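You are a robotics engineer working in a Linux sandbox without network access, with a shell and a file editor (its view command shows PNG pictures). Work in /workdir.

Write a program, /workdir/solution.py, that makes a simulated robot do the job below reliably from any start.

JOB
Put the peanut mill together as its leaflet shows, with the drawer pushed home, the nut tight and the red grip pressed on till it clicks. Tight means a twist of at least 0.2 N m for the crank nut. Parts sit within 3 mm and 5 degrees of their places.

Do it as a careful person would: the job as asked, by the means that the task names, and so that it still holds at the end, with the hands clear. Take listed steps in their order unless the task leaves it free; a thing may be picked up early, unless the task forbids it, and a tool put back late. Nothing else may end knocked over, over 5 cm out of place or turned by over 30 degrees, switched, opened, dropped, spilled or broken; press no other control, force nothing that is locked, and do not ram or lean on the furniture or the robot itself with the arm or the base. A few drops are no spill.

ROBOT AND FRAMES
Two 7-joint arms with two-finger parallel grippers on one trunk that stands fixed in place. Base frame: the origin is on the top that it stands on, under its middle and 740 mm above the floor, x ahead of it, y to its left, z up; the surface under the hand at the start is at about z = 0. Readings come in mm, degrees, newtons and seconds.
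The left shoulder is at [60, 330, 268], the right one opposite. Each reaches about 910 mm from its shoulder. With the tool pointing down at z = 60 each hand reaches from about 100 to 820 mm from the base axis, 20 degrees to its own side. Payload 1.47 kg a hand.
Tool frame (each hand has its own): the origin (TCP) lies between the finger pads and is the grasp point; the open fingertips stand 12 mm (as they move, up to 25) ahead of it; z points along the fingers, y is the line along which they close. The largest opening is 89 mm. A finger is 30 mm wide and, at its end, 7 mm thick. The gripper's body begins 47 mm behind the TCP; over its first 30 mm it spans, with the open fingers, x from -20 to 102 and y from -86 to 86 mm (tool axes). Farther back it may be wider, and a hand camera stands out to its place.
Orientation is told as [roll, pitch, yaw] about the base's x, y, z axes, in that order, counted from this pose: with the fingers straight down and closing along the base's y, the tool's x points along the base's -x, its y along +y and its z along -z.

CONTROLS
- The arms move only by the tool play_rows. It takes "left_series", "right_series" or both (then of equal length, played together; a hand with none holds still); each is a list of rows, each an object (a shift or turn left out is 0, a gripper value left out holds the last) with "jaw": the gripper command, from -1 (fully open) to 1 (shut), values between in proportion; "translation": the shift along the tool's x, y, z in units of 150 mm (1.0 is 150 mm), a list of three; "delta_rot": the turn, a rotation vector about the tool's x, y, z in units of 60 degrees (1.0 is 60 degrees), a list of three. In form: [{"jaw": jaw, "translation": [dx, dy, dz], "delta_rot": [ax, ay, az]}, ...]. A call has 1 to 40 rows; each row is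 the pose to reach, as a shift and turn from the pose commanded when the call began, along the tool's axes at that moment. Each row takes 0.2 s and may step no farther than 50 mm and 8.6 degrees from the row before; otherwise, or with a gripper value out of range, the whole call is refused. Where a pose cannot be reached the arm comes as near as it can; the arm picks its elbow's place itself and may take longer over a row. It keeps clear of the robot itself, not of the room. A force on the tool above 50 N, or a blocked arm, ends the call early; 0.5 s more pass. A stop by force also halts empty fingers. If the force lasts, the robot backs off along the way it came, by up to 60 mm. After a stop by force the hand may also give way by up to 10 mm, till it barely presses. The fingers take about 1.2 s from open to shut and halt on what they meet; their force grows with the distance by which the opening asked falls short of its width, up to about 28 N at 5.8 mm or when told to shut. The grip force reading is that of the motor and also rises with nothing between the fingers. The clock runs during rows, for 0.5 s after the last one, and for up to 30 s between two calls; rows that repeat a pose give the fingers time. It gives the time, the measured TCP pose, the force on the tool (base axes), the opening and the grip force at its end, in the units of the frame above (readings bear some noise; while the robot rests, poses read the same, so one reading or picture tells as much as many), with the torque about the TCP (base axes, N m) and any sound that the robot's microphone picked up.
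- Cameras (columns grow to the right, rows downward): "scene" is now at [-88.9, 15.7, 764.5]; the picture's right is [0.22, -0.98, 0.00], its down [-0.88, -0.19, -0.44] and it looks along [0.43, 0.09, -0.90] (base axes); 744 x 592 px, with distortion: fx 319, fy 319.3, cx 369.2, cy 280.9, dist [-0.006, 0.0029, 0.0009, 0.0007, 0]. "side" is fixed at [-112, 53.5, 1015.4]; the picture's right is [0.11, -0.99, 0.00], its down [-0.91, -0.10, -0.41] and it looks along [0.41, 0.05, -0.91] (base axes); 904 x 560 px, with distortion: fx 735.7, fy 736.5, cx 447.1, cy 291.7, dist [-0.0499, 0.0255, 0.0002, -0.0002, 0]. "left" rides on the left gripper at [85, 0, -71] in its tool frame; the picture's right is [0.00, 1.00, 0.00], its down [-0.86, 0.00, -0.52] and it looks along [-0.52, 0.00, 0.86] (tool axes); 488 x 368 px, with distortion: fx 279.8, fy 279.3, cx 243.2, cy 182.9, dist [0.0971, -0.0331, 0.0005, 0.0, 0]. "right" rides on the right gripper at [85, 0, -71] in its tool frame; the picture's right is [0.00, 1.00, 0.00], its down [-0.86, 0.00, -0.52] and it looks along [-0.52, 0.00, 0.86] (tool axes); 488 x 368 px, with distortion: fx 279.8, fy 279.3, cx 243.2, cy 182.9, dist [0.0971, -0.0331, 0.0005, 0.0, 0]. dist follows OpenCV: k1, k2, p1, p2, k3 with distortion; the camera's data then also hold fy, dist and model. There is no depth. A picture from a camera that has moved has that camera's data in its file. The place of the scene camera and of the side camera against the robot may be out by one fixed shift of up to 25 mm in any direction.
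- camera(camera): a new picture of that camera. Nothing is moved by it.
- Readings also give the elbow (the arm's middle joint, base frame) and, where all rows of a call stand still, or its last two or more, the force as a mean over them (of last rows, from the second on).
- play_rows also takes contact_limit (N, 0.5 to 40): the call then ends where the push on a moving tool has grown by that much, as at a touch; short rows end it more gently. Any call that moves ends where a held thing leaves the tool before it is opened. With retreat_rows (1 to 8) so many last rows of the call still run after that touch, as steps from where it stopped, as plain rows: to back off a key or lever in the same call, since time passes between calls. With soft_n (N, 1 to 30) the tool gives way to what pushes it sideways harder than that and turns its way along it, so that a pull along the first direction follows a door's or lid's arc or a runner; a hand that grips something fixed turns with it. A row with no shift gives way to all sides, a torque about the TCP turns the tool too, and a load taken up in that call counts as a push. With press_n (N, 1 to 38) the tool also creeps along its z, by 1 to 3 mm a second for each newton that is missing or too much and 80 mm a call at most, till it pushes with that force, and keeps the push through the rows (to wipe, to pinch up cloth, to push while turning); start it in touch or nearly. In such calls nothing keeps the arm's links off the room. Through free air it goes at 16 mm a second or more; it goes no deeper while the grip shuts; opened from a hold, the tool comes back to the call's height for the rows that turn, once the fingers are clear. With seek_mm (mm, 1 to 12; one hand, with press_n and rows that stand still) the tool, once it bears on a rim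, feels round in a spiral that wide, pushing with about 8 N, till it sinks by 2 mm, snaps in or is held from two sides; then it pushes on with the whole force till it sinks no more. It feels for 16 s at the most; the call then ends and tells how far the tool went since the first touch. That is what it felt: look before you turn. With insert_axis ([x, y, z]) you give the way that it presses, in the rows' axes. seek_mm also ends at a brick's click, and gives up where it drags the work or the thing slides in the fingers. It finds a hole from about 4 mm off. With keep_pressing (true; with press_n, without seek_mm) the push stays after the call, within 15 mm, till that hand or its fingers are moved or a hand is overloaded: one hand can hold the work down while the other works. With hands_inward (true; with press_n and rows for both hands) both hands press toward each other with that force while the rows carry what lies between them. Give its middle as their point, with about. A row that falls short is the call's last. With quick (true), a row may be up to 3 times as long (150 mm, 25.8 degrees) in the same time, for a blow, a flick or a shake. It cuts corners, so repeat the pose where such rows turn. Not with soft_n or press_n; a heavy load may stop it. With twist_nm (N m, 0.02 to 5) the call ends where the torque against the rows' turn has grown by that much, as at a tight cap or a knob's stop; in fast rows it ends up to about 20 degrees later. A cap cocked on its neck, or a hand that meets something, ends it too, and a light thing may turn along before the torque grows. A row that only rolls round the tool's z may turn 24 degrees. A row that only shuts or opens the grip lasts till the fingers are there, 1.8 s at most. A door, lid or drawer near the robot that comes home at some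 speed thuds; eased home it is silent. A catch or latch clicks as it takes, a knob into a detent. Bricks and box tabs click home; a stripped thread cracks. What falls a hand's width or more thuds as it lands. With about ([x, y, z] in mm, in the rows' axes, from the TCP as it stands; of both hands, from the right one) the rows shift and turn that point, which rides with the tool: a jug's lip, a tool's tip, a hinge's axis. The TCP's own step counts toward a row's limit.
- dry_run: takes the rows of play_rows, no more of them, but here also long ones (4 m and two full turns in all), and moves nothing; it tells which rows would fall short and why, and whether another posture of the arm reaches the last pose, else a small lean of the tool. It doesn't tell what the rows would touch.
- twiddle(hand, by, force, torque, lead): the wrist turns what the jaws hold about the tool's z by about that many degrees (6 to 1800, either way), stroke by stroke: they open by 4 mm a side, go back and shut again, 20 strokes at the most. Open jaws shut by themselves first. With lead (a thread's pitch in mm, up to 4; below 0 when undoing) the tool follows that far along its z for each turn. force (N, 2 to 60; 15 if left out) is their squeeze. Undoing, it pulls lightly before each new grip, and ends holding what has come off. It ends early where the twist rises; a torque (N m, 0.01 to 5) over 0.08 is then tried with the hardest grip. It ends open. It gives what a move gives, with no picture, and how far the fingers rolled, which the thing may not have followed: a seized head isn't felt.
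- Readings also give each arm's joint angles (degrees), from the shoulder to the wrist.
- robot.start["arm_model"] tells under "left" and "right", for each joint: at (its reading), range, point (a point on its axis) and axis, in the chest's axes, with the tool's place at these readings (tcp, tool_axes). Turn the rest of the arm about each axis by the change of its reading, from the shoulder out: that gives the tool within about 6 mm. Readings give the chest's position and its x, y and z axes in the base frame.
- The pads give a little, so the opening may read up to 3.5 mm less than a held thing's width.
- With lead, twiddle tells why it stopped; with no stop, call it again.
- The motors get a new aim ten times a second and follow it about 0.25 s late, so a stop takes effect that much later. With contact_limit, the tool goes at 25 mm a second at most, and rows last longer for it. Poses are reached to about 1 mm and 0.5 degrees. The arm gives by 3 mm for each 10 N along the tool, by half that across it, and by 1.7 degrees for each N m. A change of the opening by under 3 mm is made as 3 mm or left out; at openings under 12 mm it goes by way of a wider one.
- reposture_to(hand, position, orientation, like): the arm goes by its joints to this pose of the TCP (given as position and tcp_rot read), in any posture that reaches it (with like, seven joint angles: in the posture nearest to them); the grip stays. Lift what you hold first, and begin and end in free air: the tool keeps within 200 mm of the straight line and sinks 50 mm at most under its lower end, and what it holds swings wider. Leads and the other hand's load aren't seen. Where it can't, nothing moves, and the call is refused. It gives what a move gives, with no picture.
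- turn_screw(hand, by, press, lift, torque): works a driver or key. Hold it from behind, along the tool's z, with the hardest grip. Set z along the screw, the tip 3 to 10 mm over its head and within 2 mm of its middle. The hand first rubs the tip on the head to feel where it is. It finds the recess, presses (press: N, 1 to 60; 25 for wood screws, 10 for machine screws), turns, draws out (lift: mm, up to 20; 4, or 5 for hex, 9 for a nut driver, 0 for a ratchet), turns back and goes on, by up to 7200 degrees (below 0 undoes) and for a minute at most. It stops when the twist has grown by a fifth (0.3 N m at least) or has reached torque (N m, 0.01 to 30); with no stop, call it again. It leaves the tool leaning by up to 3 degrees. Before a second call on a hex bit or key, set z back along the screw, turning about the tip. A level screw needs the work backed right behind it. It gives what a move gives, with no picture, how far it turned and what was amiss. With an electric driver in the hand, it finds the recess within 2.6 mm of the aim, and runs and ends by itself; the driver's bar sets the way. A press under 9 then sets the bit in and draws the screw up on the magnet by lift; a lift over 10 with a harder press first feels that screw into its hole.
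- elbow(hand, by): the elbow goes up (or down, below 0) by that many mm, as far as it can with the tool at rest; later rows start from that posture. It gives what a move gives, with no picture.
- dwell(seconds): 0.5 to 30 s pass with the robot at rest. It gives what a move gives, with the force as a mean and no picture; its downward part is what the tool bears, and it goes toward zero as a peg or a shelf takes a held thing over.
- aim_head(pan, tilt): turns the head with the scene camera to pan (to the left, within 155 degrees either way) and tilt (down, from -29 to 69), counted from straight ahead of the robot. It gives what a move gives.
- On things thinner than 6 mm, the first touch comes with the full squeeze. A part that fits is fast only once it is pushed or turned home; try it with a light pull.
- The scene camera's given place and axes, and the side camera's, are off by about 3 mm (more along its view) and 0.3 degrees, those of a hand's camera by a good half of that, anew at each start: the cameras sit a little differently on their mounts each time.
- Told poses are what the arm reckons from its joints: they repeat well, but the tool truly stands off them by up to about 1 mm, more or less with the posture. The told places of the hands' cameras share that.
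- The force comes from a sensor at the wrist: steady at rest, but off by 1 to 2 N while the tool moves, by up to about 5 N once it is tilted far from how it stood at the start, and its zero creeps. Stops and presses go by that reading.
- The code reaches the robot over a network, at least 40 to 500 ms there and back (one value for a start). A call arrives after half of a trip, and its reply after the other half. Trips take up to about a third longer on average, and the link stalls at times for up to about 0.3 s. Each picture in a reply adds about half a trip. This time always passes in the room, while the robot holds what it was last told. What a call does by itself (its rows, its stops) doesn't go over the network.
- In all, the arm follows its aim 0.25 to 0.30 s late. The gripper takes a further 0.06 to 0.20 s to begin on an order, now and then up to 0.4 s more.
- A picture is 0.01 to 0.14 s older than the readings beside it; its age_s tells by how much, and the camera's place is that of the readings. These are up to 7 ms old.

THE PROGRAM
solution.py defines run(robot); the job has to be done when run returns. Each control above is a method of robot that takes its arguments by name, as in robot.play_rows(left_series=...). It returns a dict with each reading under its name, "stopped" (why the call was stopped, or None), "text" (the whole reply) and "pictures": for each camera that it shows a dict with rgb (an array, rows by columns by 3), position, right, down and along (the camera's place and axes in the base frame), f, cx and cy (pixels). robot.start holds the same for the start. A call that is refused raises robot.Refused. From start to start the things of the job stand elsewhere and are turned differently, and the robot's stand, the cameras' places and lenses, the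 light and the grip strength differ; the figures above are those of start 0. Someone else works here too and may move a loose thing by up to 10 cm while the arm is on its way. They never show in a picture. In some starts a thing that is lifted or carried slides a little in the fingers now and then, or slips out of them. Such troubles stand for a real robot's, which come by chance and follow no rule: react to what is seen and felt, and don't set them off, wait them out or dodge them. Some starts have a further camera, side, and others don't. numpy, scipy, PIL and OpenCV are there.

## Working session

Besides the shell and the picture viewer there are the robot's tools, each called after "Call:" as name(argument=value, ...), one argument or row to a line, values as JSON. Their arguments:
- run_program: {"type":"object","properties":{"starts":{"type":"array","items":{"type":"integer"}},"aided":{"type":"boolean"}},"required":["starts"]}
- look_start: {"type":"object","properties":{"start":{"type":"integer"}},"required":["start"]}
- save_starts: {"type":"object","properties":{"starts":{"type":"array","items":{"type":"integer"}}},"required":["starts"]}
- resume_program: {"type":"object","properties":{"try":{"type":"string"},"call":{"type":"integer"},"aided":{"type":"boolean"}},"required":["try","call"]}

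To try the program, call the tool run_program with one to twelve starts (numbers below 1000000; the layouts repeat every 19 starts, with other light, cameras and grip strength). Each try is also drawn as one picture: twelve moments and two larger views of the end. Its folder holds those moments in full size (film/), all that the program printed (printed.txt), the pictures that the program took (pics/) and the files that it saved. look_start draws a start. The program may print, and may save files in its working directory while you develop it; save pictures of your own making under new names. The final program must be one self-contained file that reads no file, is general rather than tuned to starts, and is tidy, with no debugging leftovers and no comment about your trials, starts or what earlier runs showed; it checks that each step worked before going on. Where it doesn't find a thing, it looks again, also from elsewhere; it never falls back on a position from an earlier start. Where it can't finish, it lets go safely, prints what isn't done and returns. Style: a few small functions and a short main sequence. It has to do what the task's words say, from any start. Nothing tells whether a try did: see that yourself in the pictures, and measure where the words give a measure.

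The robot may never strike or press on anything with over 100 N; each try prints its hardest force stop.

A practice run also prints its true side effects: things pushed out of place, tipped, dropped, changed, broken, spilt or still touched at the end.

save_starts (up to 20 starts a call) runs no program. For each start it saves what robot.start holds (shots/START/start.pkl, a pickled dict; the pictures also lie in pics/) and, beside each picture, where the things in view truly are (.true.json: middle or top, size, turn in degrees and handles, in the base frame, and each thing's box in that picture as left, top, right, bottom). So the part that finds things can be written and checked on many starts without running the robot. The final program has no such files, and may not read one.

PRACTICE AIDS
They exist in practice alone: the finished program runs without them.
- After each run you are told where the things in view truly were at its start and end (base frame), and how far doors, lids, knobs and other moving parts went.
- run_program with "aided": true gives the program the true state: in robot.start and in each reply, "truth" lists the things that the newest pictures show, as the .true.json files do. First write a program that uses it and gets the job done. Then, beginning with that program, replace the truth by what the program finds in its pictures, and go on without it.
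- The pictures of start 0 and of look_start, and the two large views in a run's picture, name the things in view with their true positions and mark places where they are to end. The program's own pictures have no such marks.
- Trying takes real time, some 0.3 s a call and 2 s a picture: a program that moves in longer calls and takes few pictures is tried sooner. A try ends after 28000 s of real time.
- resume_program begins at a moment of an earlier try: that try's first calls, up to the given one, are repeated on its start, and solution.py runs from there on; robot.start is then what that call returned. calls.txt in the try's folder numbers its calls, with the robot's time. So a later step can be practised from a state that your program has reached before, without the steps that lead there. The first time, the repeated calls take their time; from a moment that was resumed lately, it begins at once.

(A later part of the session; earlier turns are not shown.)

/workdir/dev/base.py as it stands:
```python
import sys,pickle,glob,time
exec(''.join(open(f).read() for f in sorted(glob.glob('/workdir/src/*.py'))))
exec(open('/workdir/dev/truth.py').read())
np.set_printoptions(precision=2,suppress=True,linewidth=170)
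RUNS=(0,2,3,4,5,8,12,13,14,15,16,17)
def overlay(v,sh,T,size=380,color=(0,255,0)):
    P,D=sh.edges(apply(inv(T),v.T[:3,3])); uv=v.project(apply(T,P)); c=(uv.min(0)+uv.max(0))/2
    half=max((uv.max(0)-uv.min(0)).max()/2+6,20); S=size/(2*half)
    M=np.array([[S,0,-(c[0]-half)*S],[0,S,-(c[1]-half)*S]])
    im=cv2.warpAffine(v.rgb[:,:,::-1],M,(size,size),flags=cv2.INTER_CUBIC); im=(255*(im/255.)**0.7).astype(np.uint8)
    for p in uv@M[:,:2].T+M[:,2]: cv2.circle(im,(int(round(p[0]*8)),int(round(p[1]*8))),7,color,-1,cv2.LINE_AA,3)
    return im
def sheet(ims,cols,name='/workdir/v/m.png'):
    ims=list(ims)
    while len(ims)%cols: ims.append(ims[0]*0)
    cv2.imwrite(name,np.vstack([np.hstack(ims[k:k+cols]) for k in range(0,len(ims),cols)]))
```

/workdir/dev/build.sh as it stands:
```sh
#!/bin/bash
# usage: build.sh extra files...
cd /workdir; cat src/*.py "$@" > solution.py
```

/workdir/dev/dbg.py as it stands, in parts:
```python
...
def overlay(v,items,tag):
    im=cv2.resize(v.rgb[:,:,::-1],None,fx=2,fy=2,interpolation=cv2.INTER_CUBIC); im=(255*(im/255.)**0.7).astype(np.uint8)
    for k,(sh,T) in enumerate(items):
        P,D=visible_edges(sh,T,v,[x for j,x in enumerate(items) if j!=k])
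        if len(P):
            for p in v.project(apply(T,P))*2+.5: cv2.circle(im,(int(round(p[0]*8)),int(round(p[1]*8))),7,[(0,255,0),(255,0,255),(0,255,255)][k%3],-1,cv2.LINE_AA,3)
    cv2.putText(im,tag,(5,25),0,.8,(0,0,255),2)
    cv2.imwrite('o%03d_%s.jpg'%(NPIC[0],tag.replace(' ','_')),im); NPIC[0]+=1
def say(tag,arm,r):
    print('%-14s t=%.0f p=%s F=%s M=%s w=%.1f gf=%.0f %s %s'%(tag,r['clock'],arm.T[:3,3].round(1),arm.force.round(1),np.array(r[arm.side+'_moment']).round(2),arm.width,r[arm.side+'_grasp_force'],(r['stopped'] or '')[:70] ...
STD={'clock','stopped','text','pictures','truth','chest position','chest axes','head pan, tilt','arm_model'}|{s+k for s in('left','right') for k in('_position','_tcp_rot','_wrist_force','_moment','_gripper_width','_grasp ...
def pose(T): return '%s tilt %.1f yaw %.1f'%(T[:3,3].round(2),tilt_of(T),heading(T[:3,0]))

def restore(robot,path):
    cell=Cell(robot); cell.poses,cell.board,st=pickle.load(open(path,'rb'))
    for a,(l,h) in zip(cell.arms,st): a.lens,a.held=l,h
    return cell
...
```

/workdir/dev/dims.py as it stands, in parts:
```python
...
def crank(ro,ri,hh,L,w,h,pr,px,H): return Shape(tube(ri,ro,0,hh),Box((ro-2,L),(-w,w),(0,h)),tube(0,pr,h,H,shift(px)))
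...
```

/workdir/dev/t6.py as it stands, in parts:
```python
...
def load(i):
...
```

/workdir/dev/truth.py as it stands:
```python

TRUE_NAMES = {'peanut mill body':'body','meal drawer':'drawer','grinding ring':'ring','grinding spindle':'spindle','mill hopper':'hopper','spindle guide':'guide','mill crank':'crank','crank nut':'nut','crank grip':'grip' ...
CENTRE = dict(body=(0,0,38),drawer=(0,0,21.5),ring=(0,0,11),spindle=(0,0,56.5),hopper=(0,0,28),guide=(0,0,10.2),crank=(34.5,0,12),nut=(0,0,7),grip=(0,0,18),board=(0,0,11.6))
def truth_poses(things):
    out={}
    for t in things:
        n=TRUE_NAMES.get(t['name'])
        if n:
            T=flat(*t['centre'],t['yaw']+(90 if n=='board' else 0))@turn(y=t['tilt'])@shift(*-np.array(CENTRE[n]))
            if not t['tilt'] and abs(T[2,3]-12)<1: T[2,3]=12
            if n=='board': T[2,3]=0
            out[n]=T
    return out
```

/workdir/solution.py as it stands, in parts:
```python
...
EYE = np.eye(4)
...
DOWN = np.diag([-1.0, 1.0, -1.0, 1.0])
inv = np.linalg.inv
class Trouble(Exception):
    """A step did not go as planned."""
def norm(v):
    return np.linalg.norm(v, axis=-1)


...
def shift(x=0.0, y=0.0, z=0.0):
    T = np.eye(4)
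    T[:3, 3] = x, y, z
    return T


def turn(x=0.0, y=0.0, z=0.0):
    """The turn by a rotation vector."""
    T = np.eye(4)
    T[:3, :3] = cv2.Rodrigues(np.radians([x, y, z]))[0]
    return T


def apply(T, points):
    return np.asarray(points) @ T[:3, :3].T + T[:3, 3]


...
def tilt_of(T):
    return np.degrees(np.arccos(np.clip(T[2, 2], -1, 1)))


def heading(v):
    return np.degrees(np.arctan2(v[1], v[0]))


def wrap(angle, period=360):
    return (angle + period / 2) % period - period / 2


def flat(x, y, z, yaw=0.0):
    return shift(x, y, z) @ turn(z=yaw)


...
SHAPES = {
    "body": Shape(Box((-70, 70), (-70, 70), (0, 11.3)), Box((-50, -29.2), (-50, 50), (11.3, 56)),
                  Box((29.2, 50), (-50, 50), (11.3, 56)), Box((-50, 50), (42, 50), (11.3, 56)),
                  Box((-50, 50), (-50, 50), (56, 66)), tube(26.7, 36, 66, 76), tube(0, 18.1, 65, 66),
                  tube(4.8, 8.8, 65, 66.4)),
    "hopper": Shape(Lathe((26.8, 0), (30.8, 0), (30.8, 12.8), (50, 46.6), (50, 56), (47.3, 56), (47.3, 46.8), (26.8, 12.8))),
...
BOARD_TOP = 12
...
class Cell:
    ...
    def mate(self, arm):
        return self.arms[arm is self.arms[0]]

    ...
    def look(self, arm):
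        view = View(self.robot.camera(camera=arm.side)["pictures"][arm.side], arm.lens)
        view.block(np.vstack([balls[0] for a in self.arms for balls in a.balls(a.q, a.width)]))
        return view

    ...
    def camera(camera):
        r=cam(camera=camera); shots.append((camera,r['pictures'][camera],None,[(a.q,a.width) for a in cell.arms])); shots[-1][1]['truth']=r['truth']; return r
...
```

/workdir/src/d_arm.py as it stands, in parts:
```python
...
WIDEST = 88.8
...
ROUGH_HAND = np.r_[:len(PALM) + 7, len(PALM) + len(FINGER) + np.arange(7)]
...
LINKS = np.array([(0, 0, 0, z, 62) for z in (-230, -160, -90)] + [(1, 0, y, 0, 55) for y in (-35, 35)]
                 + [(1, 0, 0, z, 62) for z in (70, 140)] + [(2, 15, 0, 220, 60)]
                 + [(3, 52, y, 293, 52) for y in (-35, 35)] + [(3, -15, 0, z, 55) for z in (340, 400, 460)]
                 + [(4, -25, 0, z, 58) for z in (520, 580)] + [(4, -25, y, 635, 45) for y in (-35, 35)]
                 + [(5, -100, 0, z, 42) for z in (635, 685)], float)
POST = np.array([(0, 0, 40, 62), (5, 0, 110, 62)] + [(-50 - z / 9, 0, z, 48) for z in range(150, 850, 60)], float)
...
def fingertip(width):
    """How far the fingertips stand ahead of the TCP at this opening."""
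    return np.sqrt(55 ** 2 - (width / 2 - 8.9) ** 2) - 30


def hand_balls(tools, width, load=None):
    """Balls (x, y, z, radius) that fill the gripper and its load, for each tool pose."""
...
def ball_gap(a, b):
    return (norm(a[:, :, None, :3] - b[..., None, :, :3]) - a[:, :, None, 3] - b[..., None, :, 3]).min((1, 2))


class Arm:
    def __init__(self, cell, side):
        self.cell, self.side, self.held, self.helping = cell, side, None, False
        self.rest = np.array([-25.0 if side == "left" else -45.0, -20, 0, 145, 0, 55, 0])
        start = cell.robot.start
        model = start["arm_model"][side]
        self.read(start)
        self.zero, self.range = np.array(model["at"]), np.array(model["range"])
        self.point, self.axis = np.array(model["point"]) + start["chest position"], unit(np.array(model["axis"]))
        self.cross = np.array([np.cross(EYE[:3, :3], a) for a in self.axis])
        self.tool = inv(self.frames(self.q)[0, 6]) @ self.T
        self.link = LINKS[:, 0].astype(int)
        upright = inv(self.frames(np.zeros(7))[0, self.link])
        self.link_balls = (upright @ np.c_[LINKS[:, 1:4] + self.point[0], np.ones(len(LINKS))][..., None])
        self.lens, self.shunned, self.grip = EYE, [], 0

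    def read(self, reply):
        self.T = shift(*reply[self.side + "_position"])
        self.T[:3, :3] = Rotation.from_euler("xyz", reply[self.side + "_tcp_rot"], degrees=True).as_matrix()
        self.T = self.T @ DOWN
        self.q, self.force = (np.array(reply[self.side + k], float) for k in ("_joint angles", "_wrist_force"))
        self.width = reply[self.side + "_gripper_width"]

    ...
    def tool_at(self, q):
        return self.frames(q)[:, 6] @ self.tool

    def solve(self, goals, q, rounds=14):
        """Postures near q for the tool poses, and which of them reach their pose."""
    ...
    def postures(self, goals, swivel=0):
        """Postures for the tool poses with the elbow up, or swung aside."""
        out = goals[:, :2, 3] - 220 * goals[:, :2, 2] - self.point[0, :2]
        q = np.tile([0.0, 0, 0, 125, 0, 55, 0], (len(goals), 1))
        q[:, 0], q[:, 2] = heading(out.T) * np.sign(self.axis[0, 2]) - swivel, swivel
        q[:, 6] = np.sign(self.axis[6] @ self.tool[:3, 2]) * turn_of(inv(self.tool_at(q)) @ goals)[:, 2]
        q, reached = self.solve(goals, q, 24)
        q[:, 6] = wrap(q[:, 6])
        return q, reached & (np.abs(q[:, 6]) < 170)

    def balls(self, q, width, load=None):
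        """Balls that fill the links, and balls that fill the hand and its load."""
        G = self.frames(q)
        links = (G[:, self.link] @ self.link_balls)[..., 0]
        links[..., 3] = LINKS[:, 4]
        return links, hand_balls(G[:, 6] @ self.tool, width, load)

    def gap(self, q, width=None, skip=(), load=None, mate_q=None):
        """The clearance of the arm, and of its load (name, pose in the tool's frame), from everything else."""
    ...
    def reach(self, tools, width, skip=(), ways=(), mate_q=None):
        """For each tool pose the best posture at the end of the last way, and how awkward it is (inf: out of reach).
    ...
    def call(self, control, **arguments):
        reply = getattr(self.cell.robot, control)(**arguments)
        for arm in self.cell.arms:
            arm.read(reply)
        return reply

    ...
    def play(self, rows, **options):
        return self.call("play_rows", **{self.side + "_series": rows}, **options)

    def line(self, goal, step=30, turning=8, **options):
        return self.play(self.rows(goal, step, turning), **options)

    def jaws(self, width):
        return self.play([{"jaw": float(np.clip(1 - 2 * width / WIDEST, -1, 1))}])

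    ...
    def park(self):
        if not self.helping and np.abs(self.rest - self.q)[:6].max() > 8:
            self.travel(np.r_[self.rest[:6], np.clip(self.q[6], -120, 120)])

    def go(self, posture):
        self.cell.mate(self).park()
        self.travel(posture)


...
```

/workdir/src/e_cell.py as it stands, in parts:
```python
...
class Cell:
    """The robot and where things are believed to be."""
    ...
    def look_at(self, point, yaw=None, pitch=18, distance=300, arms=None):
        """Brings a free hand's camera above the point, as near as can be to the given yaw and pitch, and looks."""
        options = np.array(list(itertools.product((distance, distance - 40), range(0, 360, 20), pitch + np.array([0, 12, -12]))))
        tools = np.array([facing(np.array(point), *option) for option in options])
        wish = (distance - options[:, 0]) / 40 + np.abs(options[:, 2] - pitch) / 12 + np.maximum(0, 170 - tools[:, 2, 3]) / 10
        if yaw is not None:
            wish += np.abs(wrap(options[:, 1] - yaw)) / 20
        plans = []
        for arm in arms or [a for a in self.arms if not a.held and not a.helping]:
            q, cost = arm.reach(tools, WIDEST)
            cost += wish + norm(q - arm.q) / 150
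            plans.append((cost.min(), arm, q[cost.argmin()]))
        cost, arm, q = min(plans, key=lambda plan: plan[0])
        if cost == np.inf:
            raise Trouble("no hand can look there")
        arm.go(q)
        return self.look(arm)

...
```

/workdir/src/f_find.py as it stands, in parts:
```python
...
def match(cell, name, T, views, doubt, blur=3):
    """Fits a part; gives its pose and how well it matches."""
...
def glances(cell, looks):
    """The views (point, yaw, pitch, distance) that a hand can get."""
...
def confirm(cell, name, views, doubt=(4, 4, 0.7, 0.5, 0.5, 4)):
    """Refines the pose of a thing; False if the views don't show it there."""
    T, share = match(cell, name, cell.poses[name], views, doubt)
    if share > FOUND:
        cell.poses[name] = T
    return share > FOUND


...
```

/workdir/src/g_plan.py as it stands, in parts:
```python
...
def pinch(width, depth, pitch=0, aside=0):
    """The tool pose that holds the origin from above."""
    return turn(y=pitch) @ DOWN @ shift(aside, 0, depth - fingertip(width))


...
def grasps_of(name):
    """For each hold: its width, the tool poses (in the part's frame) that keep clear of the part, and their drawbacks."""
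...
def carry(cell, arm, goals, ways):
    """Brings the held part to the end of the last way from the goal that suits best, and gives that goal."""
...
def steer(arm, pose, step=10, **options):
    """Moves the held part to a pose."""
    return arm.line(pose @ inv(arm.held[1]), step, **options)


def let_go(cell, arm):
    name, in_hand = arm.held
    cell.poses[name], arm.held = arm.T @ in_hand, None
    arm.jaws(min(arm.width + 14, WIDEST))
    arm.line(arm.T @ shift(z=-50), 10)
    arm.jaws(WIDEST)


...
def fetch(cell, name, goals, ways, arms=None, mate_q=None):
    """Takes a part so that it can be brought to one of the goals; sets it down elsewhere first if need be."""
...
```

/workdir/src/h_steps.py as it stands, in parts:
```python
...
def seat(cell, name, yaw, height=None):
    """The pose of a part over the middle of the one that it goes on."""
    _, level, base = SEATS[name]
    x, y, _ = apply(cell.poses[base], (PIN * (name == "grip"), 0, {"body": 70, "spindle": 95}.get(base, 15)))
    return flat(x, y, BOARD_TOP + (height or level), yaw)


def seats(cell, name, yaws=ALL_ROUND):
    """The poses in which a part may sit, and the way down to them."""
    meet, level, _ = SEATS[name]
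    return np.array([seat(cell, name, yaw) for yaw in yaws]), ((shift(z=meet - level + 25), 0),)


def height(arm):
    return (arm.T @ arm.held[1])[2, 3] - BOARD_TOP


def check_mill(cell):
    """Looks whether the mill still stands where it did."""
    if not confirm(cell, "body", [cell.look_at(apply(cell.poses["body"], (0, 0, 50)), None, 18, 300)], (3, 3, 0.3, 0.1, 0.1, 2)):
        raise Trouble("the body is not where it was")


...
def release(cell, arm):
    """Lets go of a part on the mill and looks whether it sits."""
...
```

```bash
cd /workdir && cat > src/i_crank.py <<'E'


def holding_pose(crank):
    """The level tool pose that has the crank's end between the fingers, a little below its top."""
    x, y, z = apply(crank, (PIN, 0, 8.4))
    return flat(x, y, z - 18, heading(crank[:, 0])) @ shift(fingertip(14) - 11) @ turn(y=90) @ DOWN


def team(cell, yaws):
    """A yaw of the crank at which one hand can hold its end while the other works from above.

    Gives (yaw, helper, its posture on the way in, its posture when holding) or None.
    """
    tools = np.array([holding_pose(seat(cell, "crank", yaw)) for yaw in yaws])
    above = np.array([seat(cell, "crank", yaw, 172) @ pinch(27, 4.5) for yaw in ALL_ROUND])
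    best, plan = np.inf, None
    for helper in cell.arms:
        postures, cost = helper.reach(tools, 32, ("crank", "nut", "grip"), ((EYE, 50),))
        for k in np.flatnonzero(cost < 30):
            holding = helper.solve(tools[k:k + 1], postures[k:k + 1])[0][0]
            work = cell.mate(helper).reach(above, 40, ("crank", "nut", "grip", "spindle"), ((shift(z=45), 0),), holding)[1]
            total = cost[k] + np.minimum(work, 20).mean()
            if (work < 20).sum() >= 6 and total < best:
                best, plan = total, (yaws[k], helper, postures[k], holding)
    return plan


def best_yaw(cell):
    plan = team(cell, np.arange(0, 360, 10))
    if not plan:
        raise Trouble("the two hands can't work together at the crank")
    return plan[0]


def roll(arm, angle, step, **options):
    """Turns the tool about its own axis; clockwise from above for a tool that points down."""
    n = max(1, int(np.ceil(abs(angle) / step)))
    return arm.play([{"delta_rot": [0, 0, angle * k / n / 60]} for k in range(1, n + 1)], **options)


def roll_range(cell, arm, width):
    """How far the tool can roll back and forth from where it is."""
    limits = []
    for way in -1, 1:
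        angles = way * np.arange(5, 340, 5)
        q = arm.q + np.outer(angles * arm.spin, np.arange(7) == 6)
        free = (np.abs(q[:, 6]) < 162) & (arm.gap(q, width, ("crank", "nut", "grip", "spindle", "guide")) > 1)
        limits.append(way * 5 * np.argmin(free))
    return limits


def rollable(arm, tools, angle, width, skip):
    """The posture above one of the tool poses from which the tool can roll by the angle, and the pose's index."""
    postures, cost = arm.reach(tools, width, skip, ((shift(z=45), 0),))
    for share in 0.5, 1:
        rolled = postures + np.eye(7)[6] * share * angle * arm.spin
        cost[(np.abs(rolled[:, 6]) > 162) | (arm.gap(rolled, width, skip, mate_q=arm.cell.mate(arm).rest) < 2)] = np.inf
    return cost.min(), arm, postures[cost.argmin()], cost.argmin()


def find_crank(cell):
    """Looks which way the crank points."""
    middle = seat(cell, "crank", 0)[:3, 3]
    views = glances(cell, [(middle, None, 18, 220)])
    yaw = heading(cell.poses["crank"][:, 0])
    for turned in (0,), range(8, 360, 8):
        starts = [seat(cell, "crank", yaw + angle) @ turn(y=0 if "nut" in cell.mill else 4) for angle in turned]
        T, share = max((match(cell, "crank", T, views, (1.5, 1.5, 0.7, 2, 2, 4)) for T in starts), key=lambda f: f[1])
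        if share > FOUND:
            cell.poses["crank"] = T
            if "grip" in cell.mill:
                cell.poses["grip"] = T @ shift(PIN, 0, 8.4)
            return heading(T[:, 0])
    raise Trouble("the crank is not on the spindle")


def turn_crank(cell, yaw):
    """Turns the crank to a yaw, by its hub or by the nut on it."""
    level, width = (21.4, 27.4) if "nut" in cell.mill else (7, 22)
    skip = ("crank", "nut", "grip", "spindle")
    for _ in range(5):
        now = find_crank(cell)
        angle = np.clip(wrap(now - yaw), -100, 100)
        if abs(angle) < 3:
            return
        tools = np.array([seat(cell, "crank", now + flip) @ shift(z=level) @ pinch(width, 4.5) for flip in (0, 180)])
        cost, arm, posture, k = min((rollable(arm, tools, angle, width + 20, skip) for arm in cell.arms), key=lambda p: p[0])
        if cost == np.inf:
            break
        arm.go(posture)
        arm.jaws(width + 20)
        for rise in 15, 0:
            arm.line(shift(z=rise) @ tools[k], 4, contact_limit=4)
        arm.jaws(0)
        roll(arm, angle, 6, twist_nm=0.1)
        arm.jaws(width + 14)
        arm.line(shift(z=50) @ arm.T, 10)
        arm.jaws(WIDEST)
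        cell.poses["crank"] = seat(cell, "crank", now - angle)
    raise Trouble("the crank can't be turned to its place")


def fit_crank(cell, name):
    """Sets the crank on the spindle and turns it, pressing lightly, till it sinks over the hexagon."""
    check_mill(cell)
    level = SEATS[name][1]
    yaw = best_yaw(cell) + 70
    arm = fetch(cell, name, *seats(cell, name, [yaw - 35]))
    goals, ways = seats(cell, name, yaw + np.array([0, 20, -20, 40, -40, 80, -80, 130, -130, 180]))
    for k, goal in enumerate(goals):
        cost, _, posture, _ = rollable(arm, goal[None] @ inv(arm.held[1]), 75, arm.width + 14, (name, "spindle"))
        if cost < np.inf:
            break
    yaw = heading(carry(cell, arm, goals[k:k + 1], ways)[:, 0])
    lower(cell, arm, yaw, level + 14.5)
    for probe in PROBES[:7]:
        steer(arm, shift(*probe) @ seat(cell, name, yaw, height(arm) + 1.5), 3)
        roll(arm, 70, 2.5, press_n=2)
        arm.line(shift(z=level - 3 - height(arm)) @ arm.T, 1.2, contact_limit=4)
        if height(arm) < level + 2.8:
            return release(cell, arm)
    raise Trouble("the crank does not go over the hexagon")


def prepare_top(cell, name):
    """Has one hand hold the crank's end; the other lowers the part onto its place, unless it is there already."""
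    check_mill(cell)
    plan = team(cell, [find_crank(cell)])
    if not plan:
        turn_crank(cell, best_yaw(cell))
        plan = team(cell, [find_crank(cell)])
    if not plan:
        raise Trouble("no hand can hold the crank")
    _, helper, posture, holding = plan
    worker = cell.mate(helper)
    there = name in cell.poses and norm((cell.poses[name] - seat(cell, name, 0))[:3, 3] / (1, 1, 2.5)) < 5
    if not there:
        fetch(cell, name, *seats(cell, name), [worker], holding)
    helper.go(posture)
    confirm(cell, "crank", [cell.look(helper)], (1, 1, 0.7, 1.5, 1.5, 3))
    goal = holding_pose(cell.poses["crank"])
    helper.jaws(34)
    for back in 25, 0:
        helper.line(goal @ shift(z=-back), 3, contact_limit=3)
    helper.helping = True
    if norm((goal - helper.T)[:3, 3]) > 3:
        raise Trouble("the fingers met something at the crank's end")
    helper.jaws(18 if name == "nut" else 0)
    if not there:
        lower(cell, worker, heading(carry(cell, worker, *seats(cell, name))[:, 0]), SEATS[name][1] + 2.8)
    return worker, helper


def go_above(arm, tools, width):
    """Brings the tool 45 mm above one of the poses, and gives that pose."""
    postures, cost = arm.reach(tools, width, ("crank", "nut", "grip", "spindle"), ((shift(z=45), 0),))
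    if cost.min() == np.inf:
        raise Trouble("the %s hand can't reach the top of the mill" % arm.side)
    arm.go(postures[cost.argmin()])
    return tools[cost.argmin()]


def withdraw(arm):
    """Opens the fingers a little and draws the hand back along them."""
    arm.jaws(min(arm.width + 14, WIDEST))
    arm.line(arm.T @ shift(z=-50), 8)
    arm.jaws(WIDEST)
    arm.helping = False


def regrip_nut(cell, arm, level, angle):
    """Lets the nut go, rolls by the angle and grips it again with the tool on the mill's axis."""
    arm.jaws(38)
    roll(arm, angle, 22)
    arm.line(flat(*cell.poses["body"][:2, 3], BOARD_TOP + level + 10, heading(-arm.T[:, 0])) @ pinch(27.4, 4.5), 3)
    arm.jaws(0)
    if abs(arm.width - 27.5) > 3:
        raise Trouble("the nut is not between the fingers")


def twist(reply, arm):
    return reply[arm.side + "_moment"][2]


def fit_nut(cell, name):
    """Runs the nut down in long strokes, then tightens it in short ones."""
    worker, helper = prepare_top(cell, name)
    level, home = SEATS[name][1], SEATS["crank"][1] + 12.4
    if worker.held:
        roll(worker, min(90, roll_range(cell, worker, 30)[1]), 15, press_n=4)
        cell.poses[name], worker.held = seat(cell, name, 0), None
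    else:
        level = np.clip(cell.poses[name][2, 3] - BOARD_TOP, home, level)
        tool = go_above(worker, np.array([seat(cell, name, yaw, level + 10) @ pinch(27.4, 4.5) for yaw in ALL_ROUND]), 45)
        worker.jaws(45)
        worker.line(tool, 4, contact_limit=4)
    turned = 0
    while True:
        back, forth = roll_range(cell, worker, 38)
        regrip_nut(cell, worker, max(home, level - turned / 360), back)
        worker.play([{}] * 3, press_n=12)
        turned += forth - back
        if roll(worker, forth - back, 20, press_n=12, twist_nm=0.1)["stopped"]:
            break
        if turned > 4000 or forth - back < 60:
            raise Trouble("the nut does not run down")
    for _ in range(6):
        back, forth = roll_range(cell, worker, 38)
        across = wrap(heading(worker.T[:, 0]) - heading(helper.T[:, 2]) - 20, 180)
        regrip_nut(cell, worker, home, min((across + k for k in (-180, 0, 180)), key=lambda a: max(back - a, a + 45 - forth)))
        before = twist(worker.call("dwell", seconds=0.5), worker)
        reply = roll(worker, 45, 2.5, twist_nm=0.26)
        tight = abs(twist(reply, worker) - before) > 0.23
        if tight:
            break
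    withdraw(worker)
    cell.poses[name] = seat(cell, name, 0, home)
    seen = confirm(cell, name, [cell.look(worker), cell.look(helper)], (1.5, 1.5, 2, 1, 1, 1))
    withdraw(helper)
    if not (tight and seen and cell.poses[name][2, 3] < BOARD_TOP + home + 2.5):
        raise Trouble("the nut is not tight on the crank")
E
python - <<'E'
p='/workdir/src/d_arm.py'; s=open(p).read()
s=s.replace('''        self.link = LINKS''','''        self.spin = np.sign(self.axis[6] @ self.T[:3, 2])
        self.link = LINKS''').replace("q[:, 6] = np.sign(self.axis[6] @ self.tool[:3, 2]) * turn_of","q[:, 6] = self.spin * turn_of")
open(p,'w').write(s)
E
cat > dev/x2.py <<'E'
def truth(cell,names):
    r=cell.robot.camera(camera='scene'); TP=truth_poses(r['truth'])
    for s in('left','right'): TP.update(truth_poses(cell.robot.camera(camera=s)['truth']))
    B=TP.get('body',cell.poses['body'])
    f=lambda T:'(%.0f %.0f %.1f t%.0f y%.0f)'%(*T[:3,3],tilt_of(T),heading(T[:3,0]))
    print(' TRUE',*[n+f(inv(B)@TP[n]) for n in names if n in TP])
def run(robot):
    cell=restore(robot,'/workdir/runs/014_start9/state_nut.pkl'); L,R=cell.arms; print(L.spin,R.spin)
    cell.mill=['body','drawer','ring','spindle','hopper','guide','crank','nut']; cell.poses['nut']=seat(cell,'nut',0,160); N=['spindle','guide','crank','grip']
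    withdraw(L); truth(cell,N)
    global take,lower
    t0=take
    def take(cell,name,arm,g,w,q):
        print('take',name,arm.side,'tilt',round(tilt_of(cell.poses[name]@g@DOWN)),'in part',round(tilt_of(g@DOWN)),pose(cell.poses[name])); t0(cell,name,arm,g,w,q); print(' held',arm.width,(arm.held[1]-inv(g))[:3,3])
    def lower(cell,arm,yaw,low):
        aim(cell,arm); overlay(cell.look(arm),[(SHAPES['grip'],arm.T@arm.held[1]),(SHAPES['crank'],cell.poses['crank'])],'hover')
        steer(arm,seat(cell,'grip',yaw,180),5); aim(cell,arm); print(pose(cell.poses['crank'])); truth(cell,N); print(pose(inv(cell.poses['body'])@arm.T@arm.held[1]))
        overlay(cell.look(cell.mate(arm)),[(SHAPES['grip'],arm.T@arm.held[1]),(SHAPES['crank'],cell.poses['crank'])],'side')
        steer(arm,seat(cell,'grip',yaw,174),2)
        say('down',arm,steer(arm,seat(cell,'grip',yaw,153),1,contact_limit=3)); print(height(arm)); truth(cell,N)
    worker,helper=prepare_top(cell,'grip'); let_go(cell,worker); truth(cell,N); overlay(cell.look(helper),[],'placed')
    pickle.dump((cell.poses,cell.board,[(a.lens,a.held) for a in cell.arms]),open('state_grip.pkl','wb'))
    top=seat(cell,'grip',0,cell.poses['grip'][2,3]-12+36)
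    worker.jaws(0); tool=go_above(worker,np.array([top@turn(z=y)@pinch(0,0) for y in ALL_ROUND]),0)
    worker.line(shift(z=8)@tool,5); say('touch',worker,worker.line(shift(z=-6)@tool,1,contact_limit=2)); z0=helper.T[2,3]; up=0
    for k in range(22):
        rows=[{'translation':[0,0,1/150]}]*2; sag=z0-helper.T[2,3]
        r=worker.call('play_rows',**{worker.side+'_series':rows,helper.side+'_series':[{'translation':[sag/150,0,0]}]*2})
        print('%.1f F%s H%s sag %.1f'%((worker.T-tool)[2,3],worker.force.round(),helper.force.round(),z0-helper.T[2,3]),{k:v for k,v in r.items() if k not in STD and 'mean' not in k and 'allow' not in k})
        if 'click' in r['text'] or worker.force[2]>42: print(r['text'][-300:]); break
    truth(cell,N); overlay(cell.look(helper),[],'pressed')
    worker.call('play_rows',**{worker.side+'_series':[{'translation':[0,0,-k/150]} for k in(4,8,12,30)],helper.side+'_series':[{'translation':[-k*abs(helper.force[2])*.15/150,0,0]} for k in(.4,.8,1,1)]})
    withdraw(helper); truth(cell,N)
E
dev/build.sh dev/truth.py dev/dbg.py dev/x2.py; python -c "import ast;ast.parse(open('solution.py').read())"
```

```text
(no output)
```

Call:
resume_program(
  try="014_start9",
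  call=186,
  aided=true,
)

```text
start 9: the program crashed; ended at 464 s after 11 calls; force stops 0; side effects: none; picture: runs/024_start9/film.png
truly, at the start (base frame, mm): peanut mill body middle [360.0, 0.0, 50.0], turned -90.0 degrees; meal drawer middle [283.0, 163.0, 34.0], turned 144.0 degrees; grinding ring middle [259.0, -125.0, 23.0], turned 10.0 degrees; grinding spindle middle [367.0, -344.0, 69.0], turned 72.0 degrees; mill hopper middle [459.0, 330.0, 40.0], turned -153.0 degrees; spindle guide middle [455.0, 155.0, 22.0], turned -90.0 degrees; mill crank middle [430.0, -329.0, 24.0], turned 67.0 degrees; crank nut middle [351.0, -116.0, 19.0], turned 87.0 degrees; crank grip middle [164.0, -352.0, 13.0], turned 73.0 degrees; roast peanut dish middle [452.0, -309.0, 649.0], turned -90.0 degrees; new year tray board middle [560.0, -153.0, 626.0], turned -90.0 degrees; peanut mill board middle [370.0, 0.0, 12.0], turned -90.0 degrees; peanut mill leaflet middle [642.0, 0.0, 133.0], turned -90.0 degrees
truly, at the end (base frame, mm): peanut mill body middle [360.0, 0.0, 50.0], turned -90.0 degrees; meal drawer middle [340.0, 0.0, 46.0], turned -90.0 degrees; grinding ring middle [360.0, 1.0, 89.0], turned 29.0 degrees; grinding spindle middle [359.0, 1.0, 126.0], turned 79.0 degrees; mill hopper middle [359.0, 1.0, 116.0], turned 150.0 degrees; spindle guide middle [359.0, 2.0, 147.0], turned -120.0 degrees; mill crank middle [359.0, 35.0, 170.0], turned 89.0 degrees; crank nut middle [359.0, 3.0, 179.0], turned 59.0 degrees; crank grip middle [164.0, -352.0, 13.0], turned 73.0 degrees; peanut mill board middle [370.0, 0.0, 12.0], turned -90.0 degrees; peanut mill leaflet middle [642.0, 0.0, 133.0], turned -90.0 degrees; new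 year tray board middle [560.0, -153.0, 626.0], turned -90.0 degrees
1.0 1.0
 TRUE spindle(1 -1 57.5 t2 y169) guide(-2 -1 124.8 t0 y-30) crank(-0 -2 147.2 t2 y179) grip(369 -201 -1.2 t83 y163)
Traceback (most recent call last):
  File "solution.py", line 1479, in run
    worker,helper=prepare_top(cell,'grip'); let_go(cell,worker); truth(cell,N); overlay(cell.look(helper),[],'placed')
                  ~~~~~~~~~~~^^^^^^^^^^^^^
  File "solution.py", line 1330, in prepare_top
    fetch(cell, name, *seats(cell, name), [worker], holding)
    ~~~~~^^^^^^^^^^^^^^^^^^^^^^^^^^^^^^^^^^^^^^^^^^^^^^^^^^^
  File "solution.py", line 1038, in fetch
    locate(cell, name)
    ~~~~~~^^^^^^^^^^^^
  File "solution.py", line 847, in locate
    views = [cell.look_at(middle, None, 18, 260)]
             ~~~~~~~~~~~~^^^^^^^^^^^^^^^^^^^^^^^
  File "solution.py", line 714, in look_at
    raise Trouble("no hand can look there")
<run_path>.Trouble: no hand can look there
```

```bash
cd /workdir && cat > src/j_main.py <<'E'


def fit_grip(cell, name):
    worker, helper = prepare_top(cell, name)
    if worker.held:
        let_go(cell, worker)
    top = seat(cell, name, 0, cell.poses[name][2, 3] - BOARD_TOP + 36)
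    worker.jaws(0)
    tool = go_above(worker, np.array([top @ turn(z=yaw) @ pinch(0, 0) for yaw in ALL_ROUND]), 0)
    withdraw(helper)


def point_crank(cell, _):
    turn_crank(cell, heading(cell.poses["body"][:, 0]))


STEPS = {"drawer": fit_drawer, "ring": stack, "spindle": stack, "hopper": stack, "guide": stack,
         "crank": fit_crank, "nut": fit_nut, "grip": fit_grip}
E
cat > dev/mock.py <<'E'
"""kinematic mock: checks the planning on the layouts"""
import base,json,os,traceback
from base import *
class Rb:
    class Refused(Exception): pass
def layout(i):
    st=pickle.load(open(f'/workdir/shots/{i}/start.pkl','rb')); TP={}
    for f in glob.glob(f'/workdir/shots/{i}/pics/*.true.json'): TP.update(truth_poses(json.load(open(f))['things']))
    for j in (i,i+19):
        if os.path.exists(f'/workdir/v/det{j}.pkl'):
            b,res=pickle.load(open(f'/workdir/v/det{j}.pkl','rb')); TP.setdefault('board',b)
            for n,r in res.items():
                if n=='stand' and r[1]>.28 or n!='stand' and (n not in TP or tilt_of(TP[n])>3): TP[n]=r[0]
    return st,TP
LOG=[]
def call(self,control,**k):
    r={'stopped':None,'text':'click',self.side+'_moment':[0,0,0]}
    if control=='reposture_to': self.q=np.array(k['like'])
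    if control=='play_rows':
        rows=k[self.side+'_series']; T0=self.T
        if 'jaw' in rows[-1]:
            self.width=(1-rows[-1]['jaw'])/2*WIDEST
            if self.width<1: self.width=getattr(self,'expect',27.5)
        else:
            for row in rows[3::4]+rows[-1:]:
                G=T0@shift(*np.array(row.get('translation',[0,0,0]))*150)@turn(*np.array(row.get('delta_rot',[0,0,0]))*60)
                q,ok=self.solve(G[None],self.q[None],30); self.q=q[0]
                if not ok[0] or abs(self.q[6])>175: LOG.append('SHORT(%s)'%self.q.round()); break
        if k.get('twist_nm') and abs(rows[-1]['delta_rot'][2])>.7: r['stopped']='twist' if k.get('press_n') else None; r[self.side+'_moment']=[0,0,.3]
    self.T=self.tool_at(self.q)[0]
    return r
Arm.call=call; Cell.look=lambda c,a:None
base.match=lambda cell,name,T,views,doubt,blur=3:(T,.6)
base.check_hold=lambda *a:None
_take=base.take
def take(cell,name,arm,g,w,q):
    arm.expect=w; LOG.append('%s:%s%.0f/%.0f'%(name[:3],arm.side[0],tilt_of(cell.poses[name]@g@DOWN),tilt_of(g@DOWN))); _take(cell,name,arm,g,w,q); arm.expect=27.5
base.take=take
_sd=base.set_down
def sd(cell,arm,goals):
    n=arm.held[0]; _sd(cell,arm,goals); cell.poses[n]=shift(z=3)@cell.poses[n]; LOG.append('>(%.0f,%.0f)'%tuple(cell.poses[n][:2,3]))
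base.set_down=sd
_lg=base.let_go
def lg(cell,arm):
    n=arm.held[0]; _lg(cell,arm)
    if n in SEATS and norm((cell.poses[n]-seat(cell,n,0))[:3,3])<12: cell.poses[n][2,3]=12+SEATS[n][1]
base.let_go=lg
_p=base.push
base.push=lambda *a:_p(*a)+4
_t=base.team
def team(cell,yaws):
    p=_t(cell,yaws); LOG.append('team%s'%('%.0f%s'%(p[0],p[1].side[0]) if p else None)); return p
base.team=team
if __name__=='__main__':
  for i in map(int,sys.argv[1:]):
    st,TP=layout(i); rb=Rb(); rb.start=st; c=Cell(rb); c.board=TP.pop('board'); c.poses=TP; c.mill=['body']; LOG.clear(); t=time.time()
    for a in c.arms: a.line(shift(-20,0,235-a.T[2,3])@a.T)
    try:
        for n,f in STEPS.items(): f(c,n); c.mill.append(n)
        point_crank(c,None)
        for a in c.arms: a.park()
    except Trouble as e: LOG.append('FAIL %s in %s'%(e,[f.name for f in traceback.extract_tb(e.__traceback__)][1:]))
    print(i,*LOG,round(time.time()-t),flush=True)
E
python - <<'E'
p='/workdir/src/e_cell.py'; s=open(p).read()
s=s.replace("options = np.array(list(itertools.product((distance, distance - 40), range(0, 360, 20), pitch + np.array([0, 12, -12]))))","options = np.array(list(itertools.product((distance, distance - 40), range(0, 360, 20), pitch + np.arange(-24, 49, 12))))")
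open(p,'w').write(s)
E
cd dev; export OMP_NUM_THREADS=1 OPENBLAS_NUM_THREADS=1; timeout 550 python mock.py 9 0 1 2 3 4 5 6; cat ../v/a.txt
```

```text
9 dra:l0/0 rin:l0/0 spi:r0/0 hop:l0/0 gui:l0/0 team300r cra:r0/0 team-60r nut:l0/0 team-60r FAIL no hand can take the grip in ['fit_grip', 'prepare_top', 'fetch', 'restage'] 16
0 rin:l0/0 >(228,-83) dra:r0/0 rin:l15/15 spi:r7/90 hop:l0/0 gui:l0/0 team300r cra:l0/0 team-60r nut:l0/0 team-60r FAIL no hand can take the grip in ['fit_grip', 'prepare_top', 'fetch', 'restage'] 19
1 gri:l23/105 >(321,-193) dra:r0/0 rin:r30/30 >(290,184) rin:r0/0 spi:r0/0 hop:l0/0 gui:l0/0 team290r cra:r0/0 team-70r nut:l0/0 team-70r gri:l7/75 24
2 dra:r0/0 rin:r40/60 >(310,150) rin:r0/0 spi:r0/0 hop:l0/0 gui:l0/0 team300r cra:l0/0 team-60r nut:l0/0 team-60r gri:l7/75 21
3 dra:r0/0 rin:l0/0 spi:l0/0 hop:l0/0 gui:l0/0 team60l cra:l0/0 team60l nut:r0/0 team60l gri:r30/30 19
4 dra:l3/15 >(231,120) dra:r15/15 >(290,271) dra:r0/0 >(230,121) dra:r15/15 >(290,271) FAIL the drawer can't be taken in a way that suits its place in ['fit_drawer', 'slide_drawer_in', 'fetch'] 6
5 dra:r15/15 rin:l0/0 spi:l0/0 hop:l0/0 gui:l0/0 team300r cra:l0/0 team-60r nut:l0/0 team-60r gri:l7/75 16
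6 spi:l0/0 >(242,35) dra:r0/0 rin:l0/0 spi:l15/15 hop:l0/0 gui:l0/0 team300r cra:l0/0 team-60r nut:l0/0 team-60r gri:l7/75 21
26 board 1| bod 49/0 e1 hop 48/16 e1 gui 55/0 e1 dra 46/34 e0 rin 49/13 e2 cra 46/3 e2 spi 40/9 e1 sta 32/17 e0 gri 35/4 e0 t82/83 nut 54/16 e2 93
28 board 2| bod 39/0 e2 hop 44/11 e1 gui 48/0 e2 dra 38/24 e1 rin 43/12 e2 cra 41/9 e2 spi 37/9 e1 sta 38/24 e0 gri 30/20 e1 t82/83 nut 45/13 e2 105
31 board 2| bod 43/0 e1 hop 46/16 e2 gui 48/0 e2 dra 37/29 e2 rin 33/12 e1 t17/18 cra 44/13 e3 spi 42/15 e1 sta 35/25 e0 gri 31/14 e1 t82/80 nut 45/27 e1 95
32 board 1| bod 42/0 e1 hop 45/17 e1 gui 48/0 e1 dra 47/29 e1 rin 42/15 e1 cra 39/4 e1 spi 30/8 e0 sta 39/27 e0 gri 30/11 e1 t82/82 nut 45/29 e1 115<string>:650: UserWarning: Gimbal lock detected. Setting third angle to zero since it is not possible to uniquely determine all angles.
<string>:908: RuntimeWarning: invalid value encountered in power
```

```bash
cd /workdir/dev; cat > t11.py <<'E'
from mock import *
import warnings; warnings.simplefilter('ignore')
for i in (9,0,8,7):
    st,TP=layout(i); rb=Rb(); rb.start=st; c=Cell(rb); c.board=TP.pop('board'); c.poses=TP
    w,G,db=grasps_of('grip')[0]; tools=TP['grip']@G
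    u=np.flatnonzero((tools[:,2,2]<-.3)&(abs(tools[:,2,1])<.5)); u=u[(c.gap(hand_balls(tools[u],w),('grip',))>1.5)&(c.gap(hand_balls(tools[u],w+26),('grip',))>1.5)]
    print(i,pose:=TP['grip'][:3,3].round(),'axis',heading(TP['grip'][:,2]).round(),len(u)); rows=[]
    for a in c.arms:
        m=c.mate(a); tl,th=m.balls(m.rest,WIDEST)
        for sw in (0,50,-50):
            q,ok=a.postures(tools[u],sw); L,H=a.balls(q,w+26); mv=np.concatenate([L[:,5:],H[:,ROUGH_HAND]],1)
            g=np.c_[c.gap(L[:,5:]),ball_gap(mv[:,2:],POST),ball_gap(mv[:,8:],L[:,:3]),ball_gap(mv[:,8:],L[:,3:7]),ball_gap(mv,tl[:,:3]),ball_gap(mv,tl[:,3:8])]
            for k in np.flatnonzero(ok): rows.append((a.side=='right',sw,tilt_of(tools[u[k]]@DOWN),heading(-tools[u[k],:,2]),*g[k],*q[k]))
    R=np.array(rows); np.set_printoptions(precision=0)
    for s in (0,1):
        S=R[R[:,0]==s]; print(S[np.argsort(-S[:,4:10].min(1))[:3]])
E
python t11.py
```

```text
9 [ 176. -365.   10.] axis 130.0 26
[[   0.   50.    8.  -50.   99.  121.  429.  282.  -14.  -29.   64.   75.   48.   41.  -41.   83. -137.]
 [   0.   50.    8.  -50.   99.  121.  429.  281.    3.  -29.   64.   75.   48.   41.  -41.   83.   43.]
 [   0.   50.    8.  -50.   99.  132.  427.  280.  -14.  -29.   62.   72.   48.   47.  -41.   81. -136.]]
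[[   1.   50.   68.  -50.   61.  311.   20.   95.  593.  556.  -94.   37.   48.  147.  -11.   77. -153.]
 [   1.  -50.   68.  -50.   61.  311.   20.  103.  540.  499.   18.   38.  -49.  145.   32.   88.  159.]
 [   1.   50.   53.  -50.   99.  307.   16.   68.  567.  527.  -89.   10.   51.  160.    5.   66. -169.]]
0 [ 129. -269.   10.] axis 121.0 28
[[  0.   0.  22. 121.  99.  57. 285. 186.   4.  43.  88.  29.  -4. 120. -35.  13.  59.]
 [  0.  50.  22. 121.  99.  81. 299. 196.   4.  43.  45.  38.  43. 116. -74.  33.  82.]
 [  0.  50.  22. 121.  99.  74. 299. 196.   4.  43.  45.  38.  43. 116. -74.  33. -98.]]
[[  1. -50.  37. 121.  99.  66.   1.  19. 345. 320. 134. -26. -50. 175. -40.  67.   3.]
 [  1.   0.  37. 121.  99.  66.   1.  23. 345. 320.  92. -19.   0. 177. -20.  58. -13.]
 [  1.  50.  37. 121.  99.  66.   1.   6. 345. 320.  53. -27.  52. 177.   7.  56. -32.]]
8 [ 113. -236.   10.] axis 80.0 28
[[   0.    0.   22.   80.   99.   62.  255.  164.   56.   92.   80.   24.    6.  130.   33.    6.  133.]
 [   0.   50.   22.   80.   99.   78.  260.  170.   56.   92.   38.   32.   38.  128.  -52.   10. -161.]
 [   0.    0.   52.   80.   99.   51.  247.  163.   62.   91.   75.   24.    5.  130.  148.   28. -165.]]
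[[  1.  50.  37.  80.  99.  74.  58.  73. 298. 269.  23.  -9.  52. 164.   3.  59. -10.]
 [  1. -50.  37.  80.  99.  74.  58.  74. 298. 269. 121.  -9. -52. 163. -13.  60.   3.]
 [  1.   0.  37.  80.  99.  74.  58.  73. 298. 269.  72.  -6.   0. 164.  -6.  59.  -3.]]
7 [ 148. -164.   10.] axis -107.0 27
[[   0.    0.   23.   73.   99.   73.  257.  163.   80.  104.   78.   22.    6.  130.   48.   10.  110.]
 [   0.    0.   23.   73.   99.   70.  253.  161.   86.  111.   77.   22.    7.  131.   50.    9.  107.]
 [   0.    0.   53.   73.   97.   66.  240.  154.   92.  113.   73.   22.    1.  134.  131.   35. -158.]]
[[  1.  50.  38.  73.  99.  82.  88.  94. 290. 261.  14.   0.  52. 157.  -5.  61.  -3.]
 [  1. -50.  38.  73.  99.  82.  88.  94. 290. 261. 118.   0. -52. 157.  -5.  61.  -3.]
 [  1.   0.  38.  73.  99.  82.  88.  94. 290. 261.  66.   0.  -0. 157.  -5.  61.  -3.]]
```

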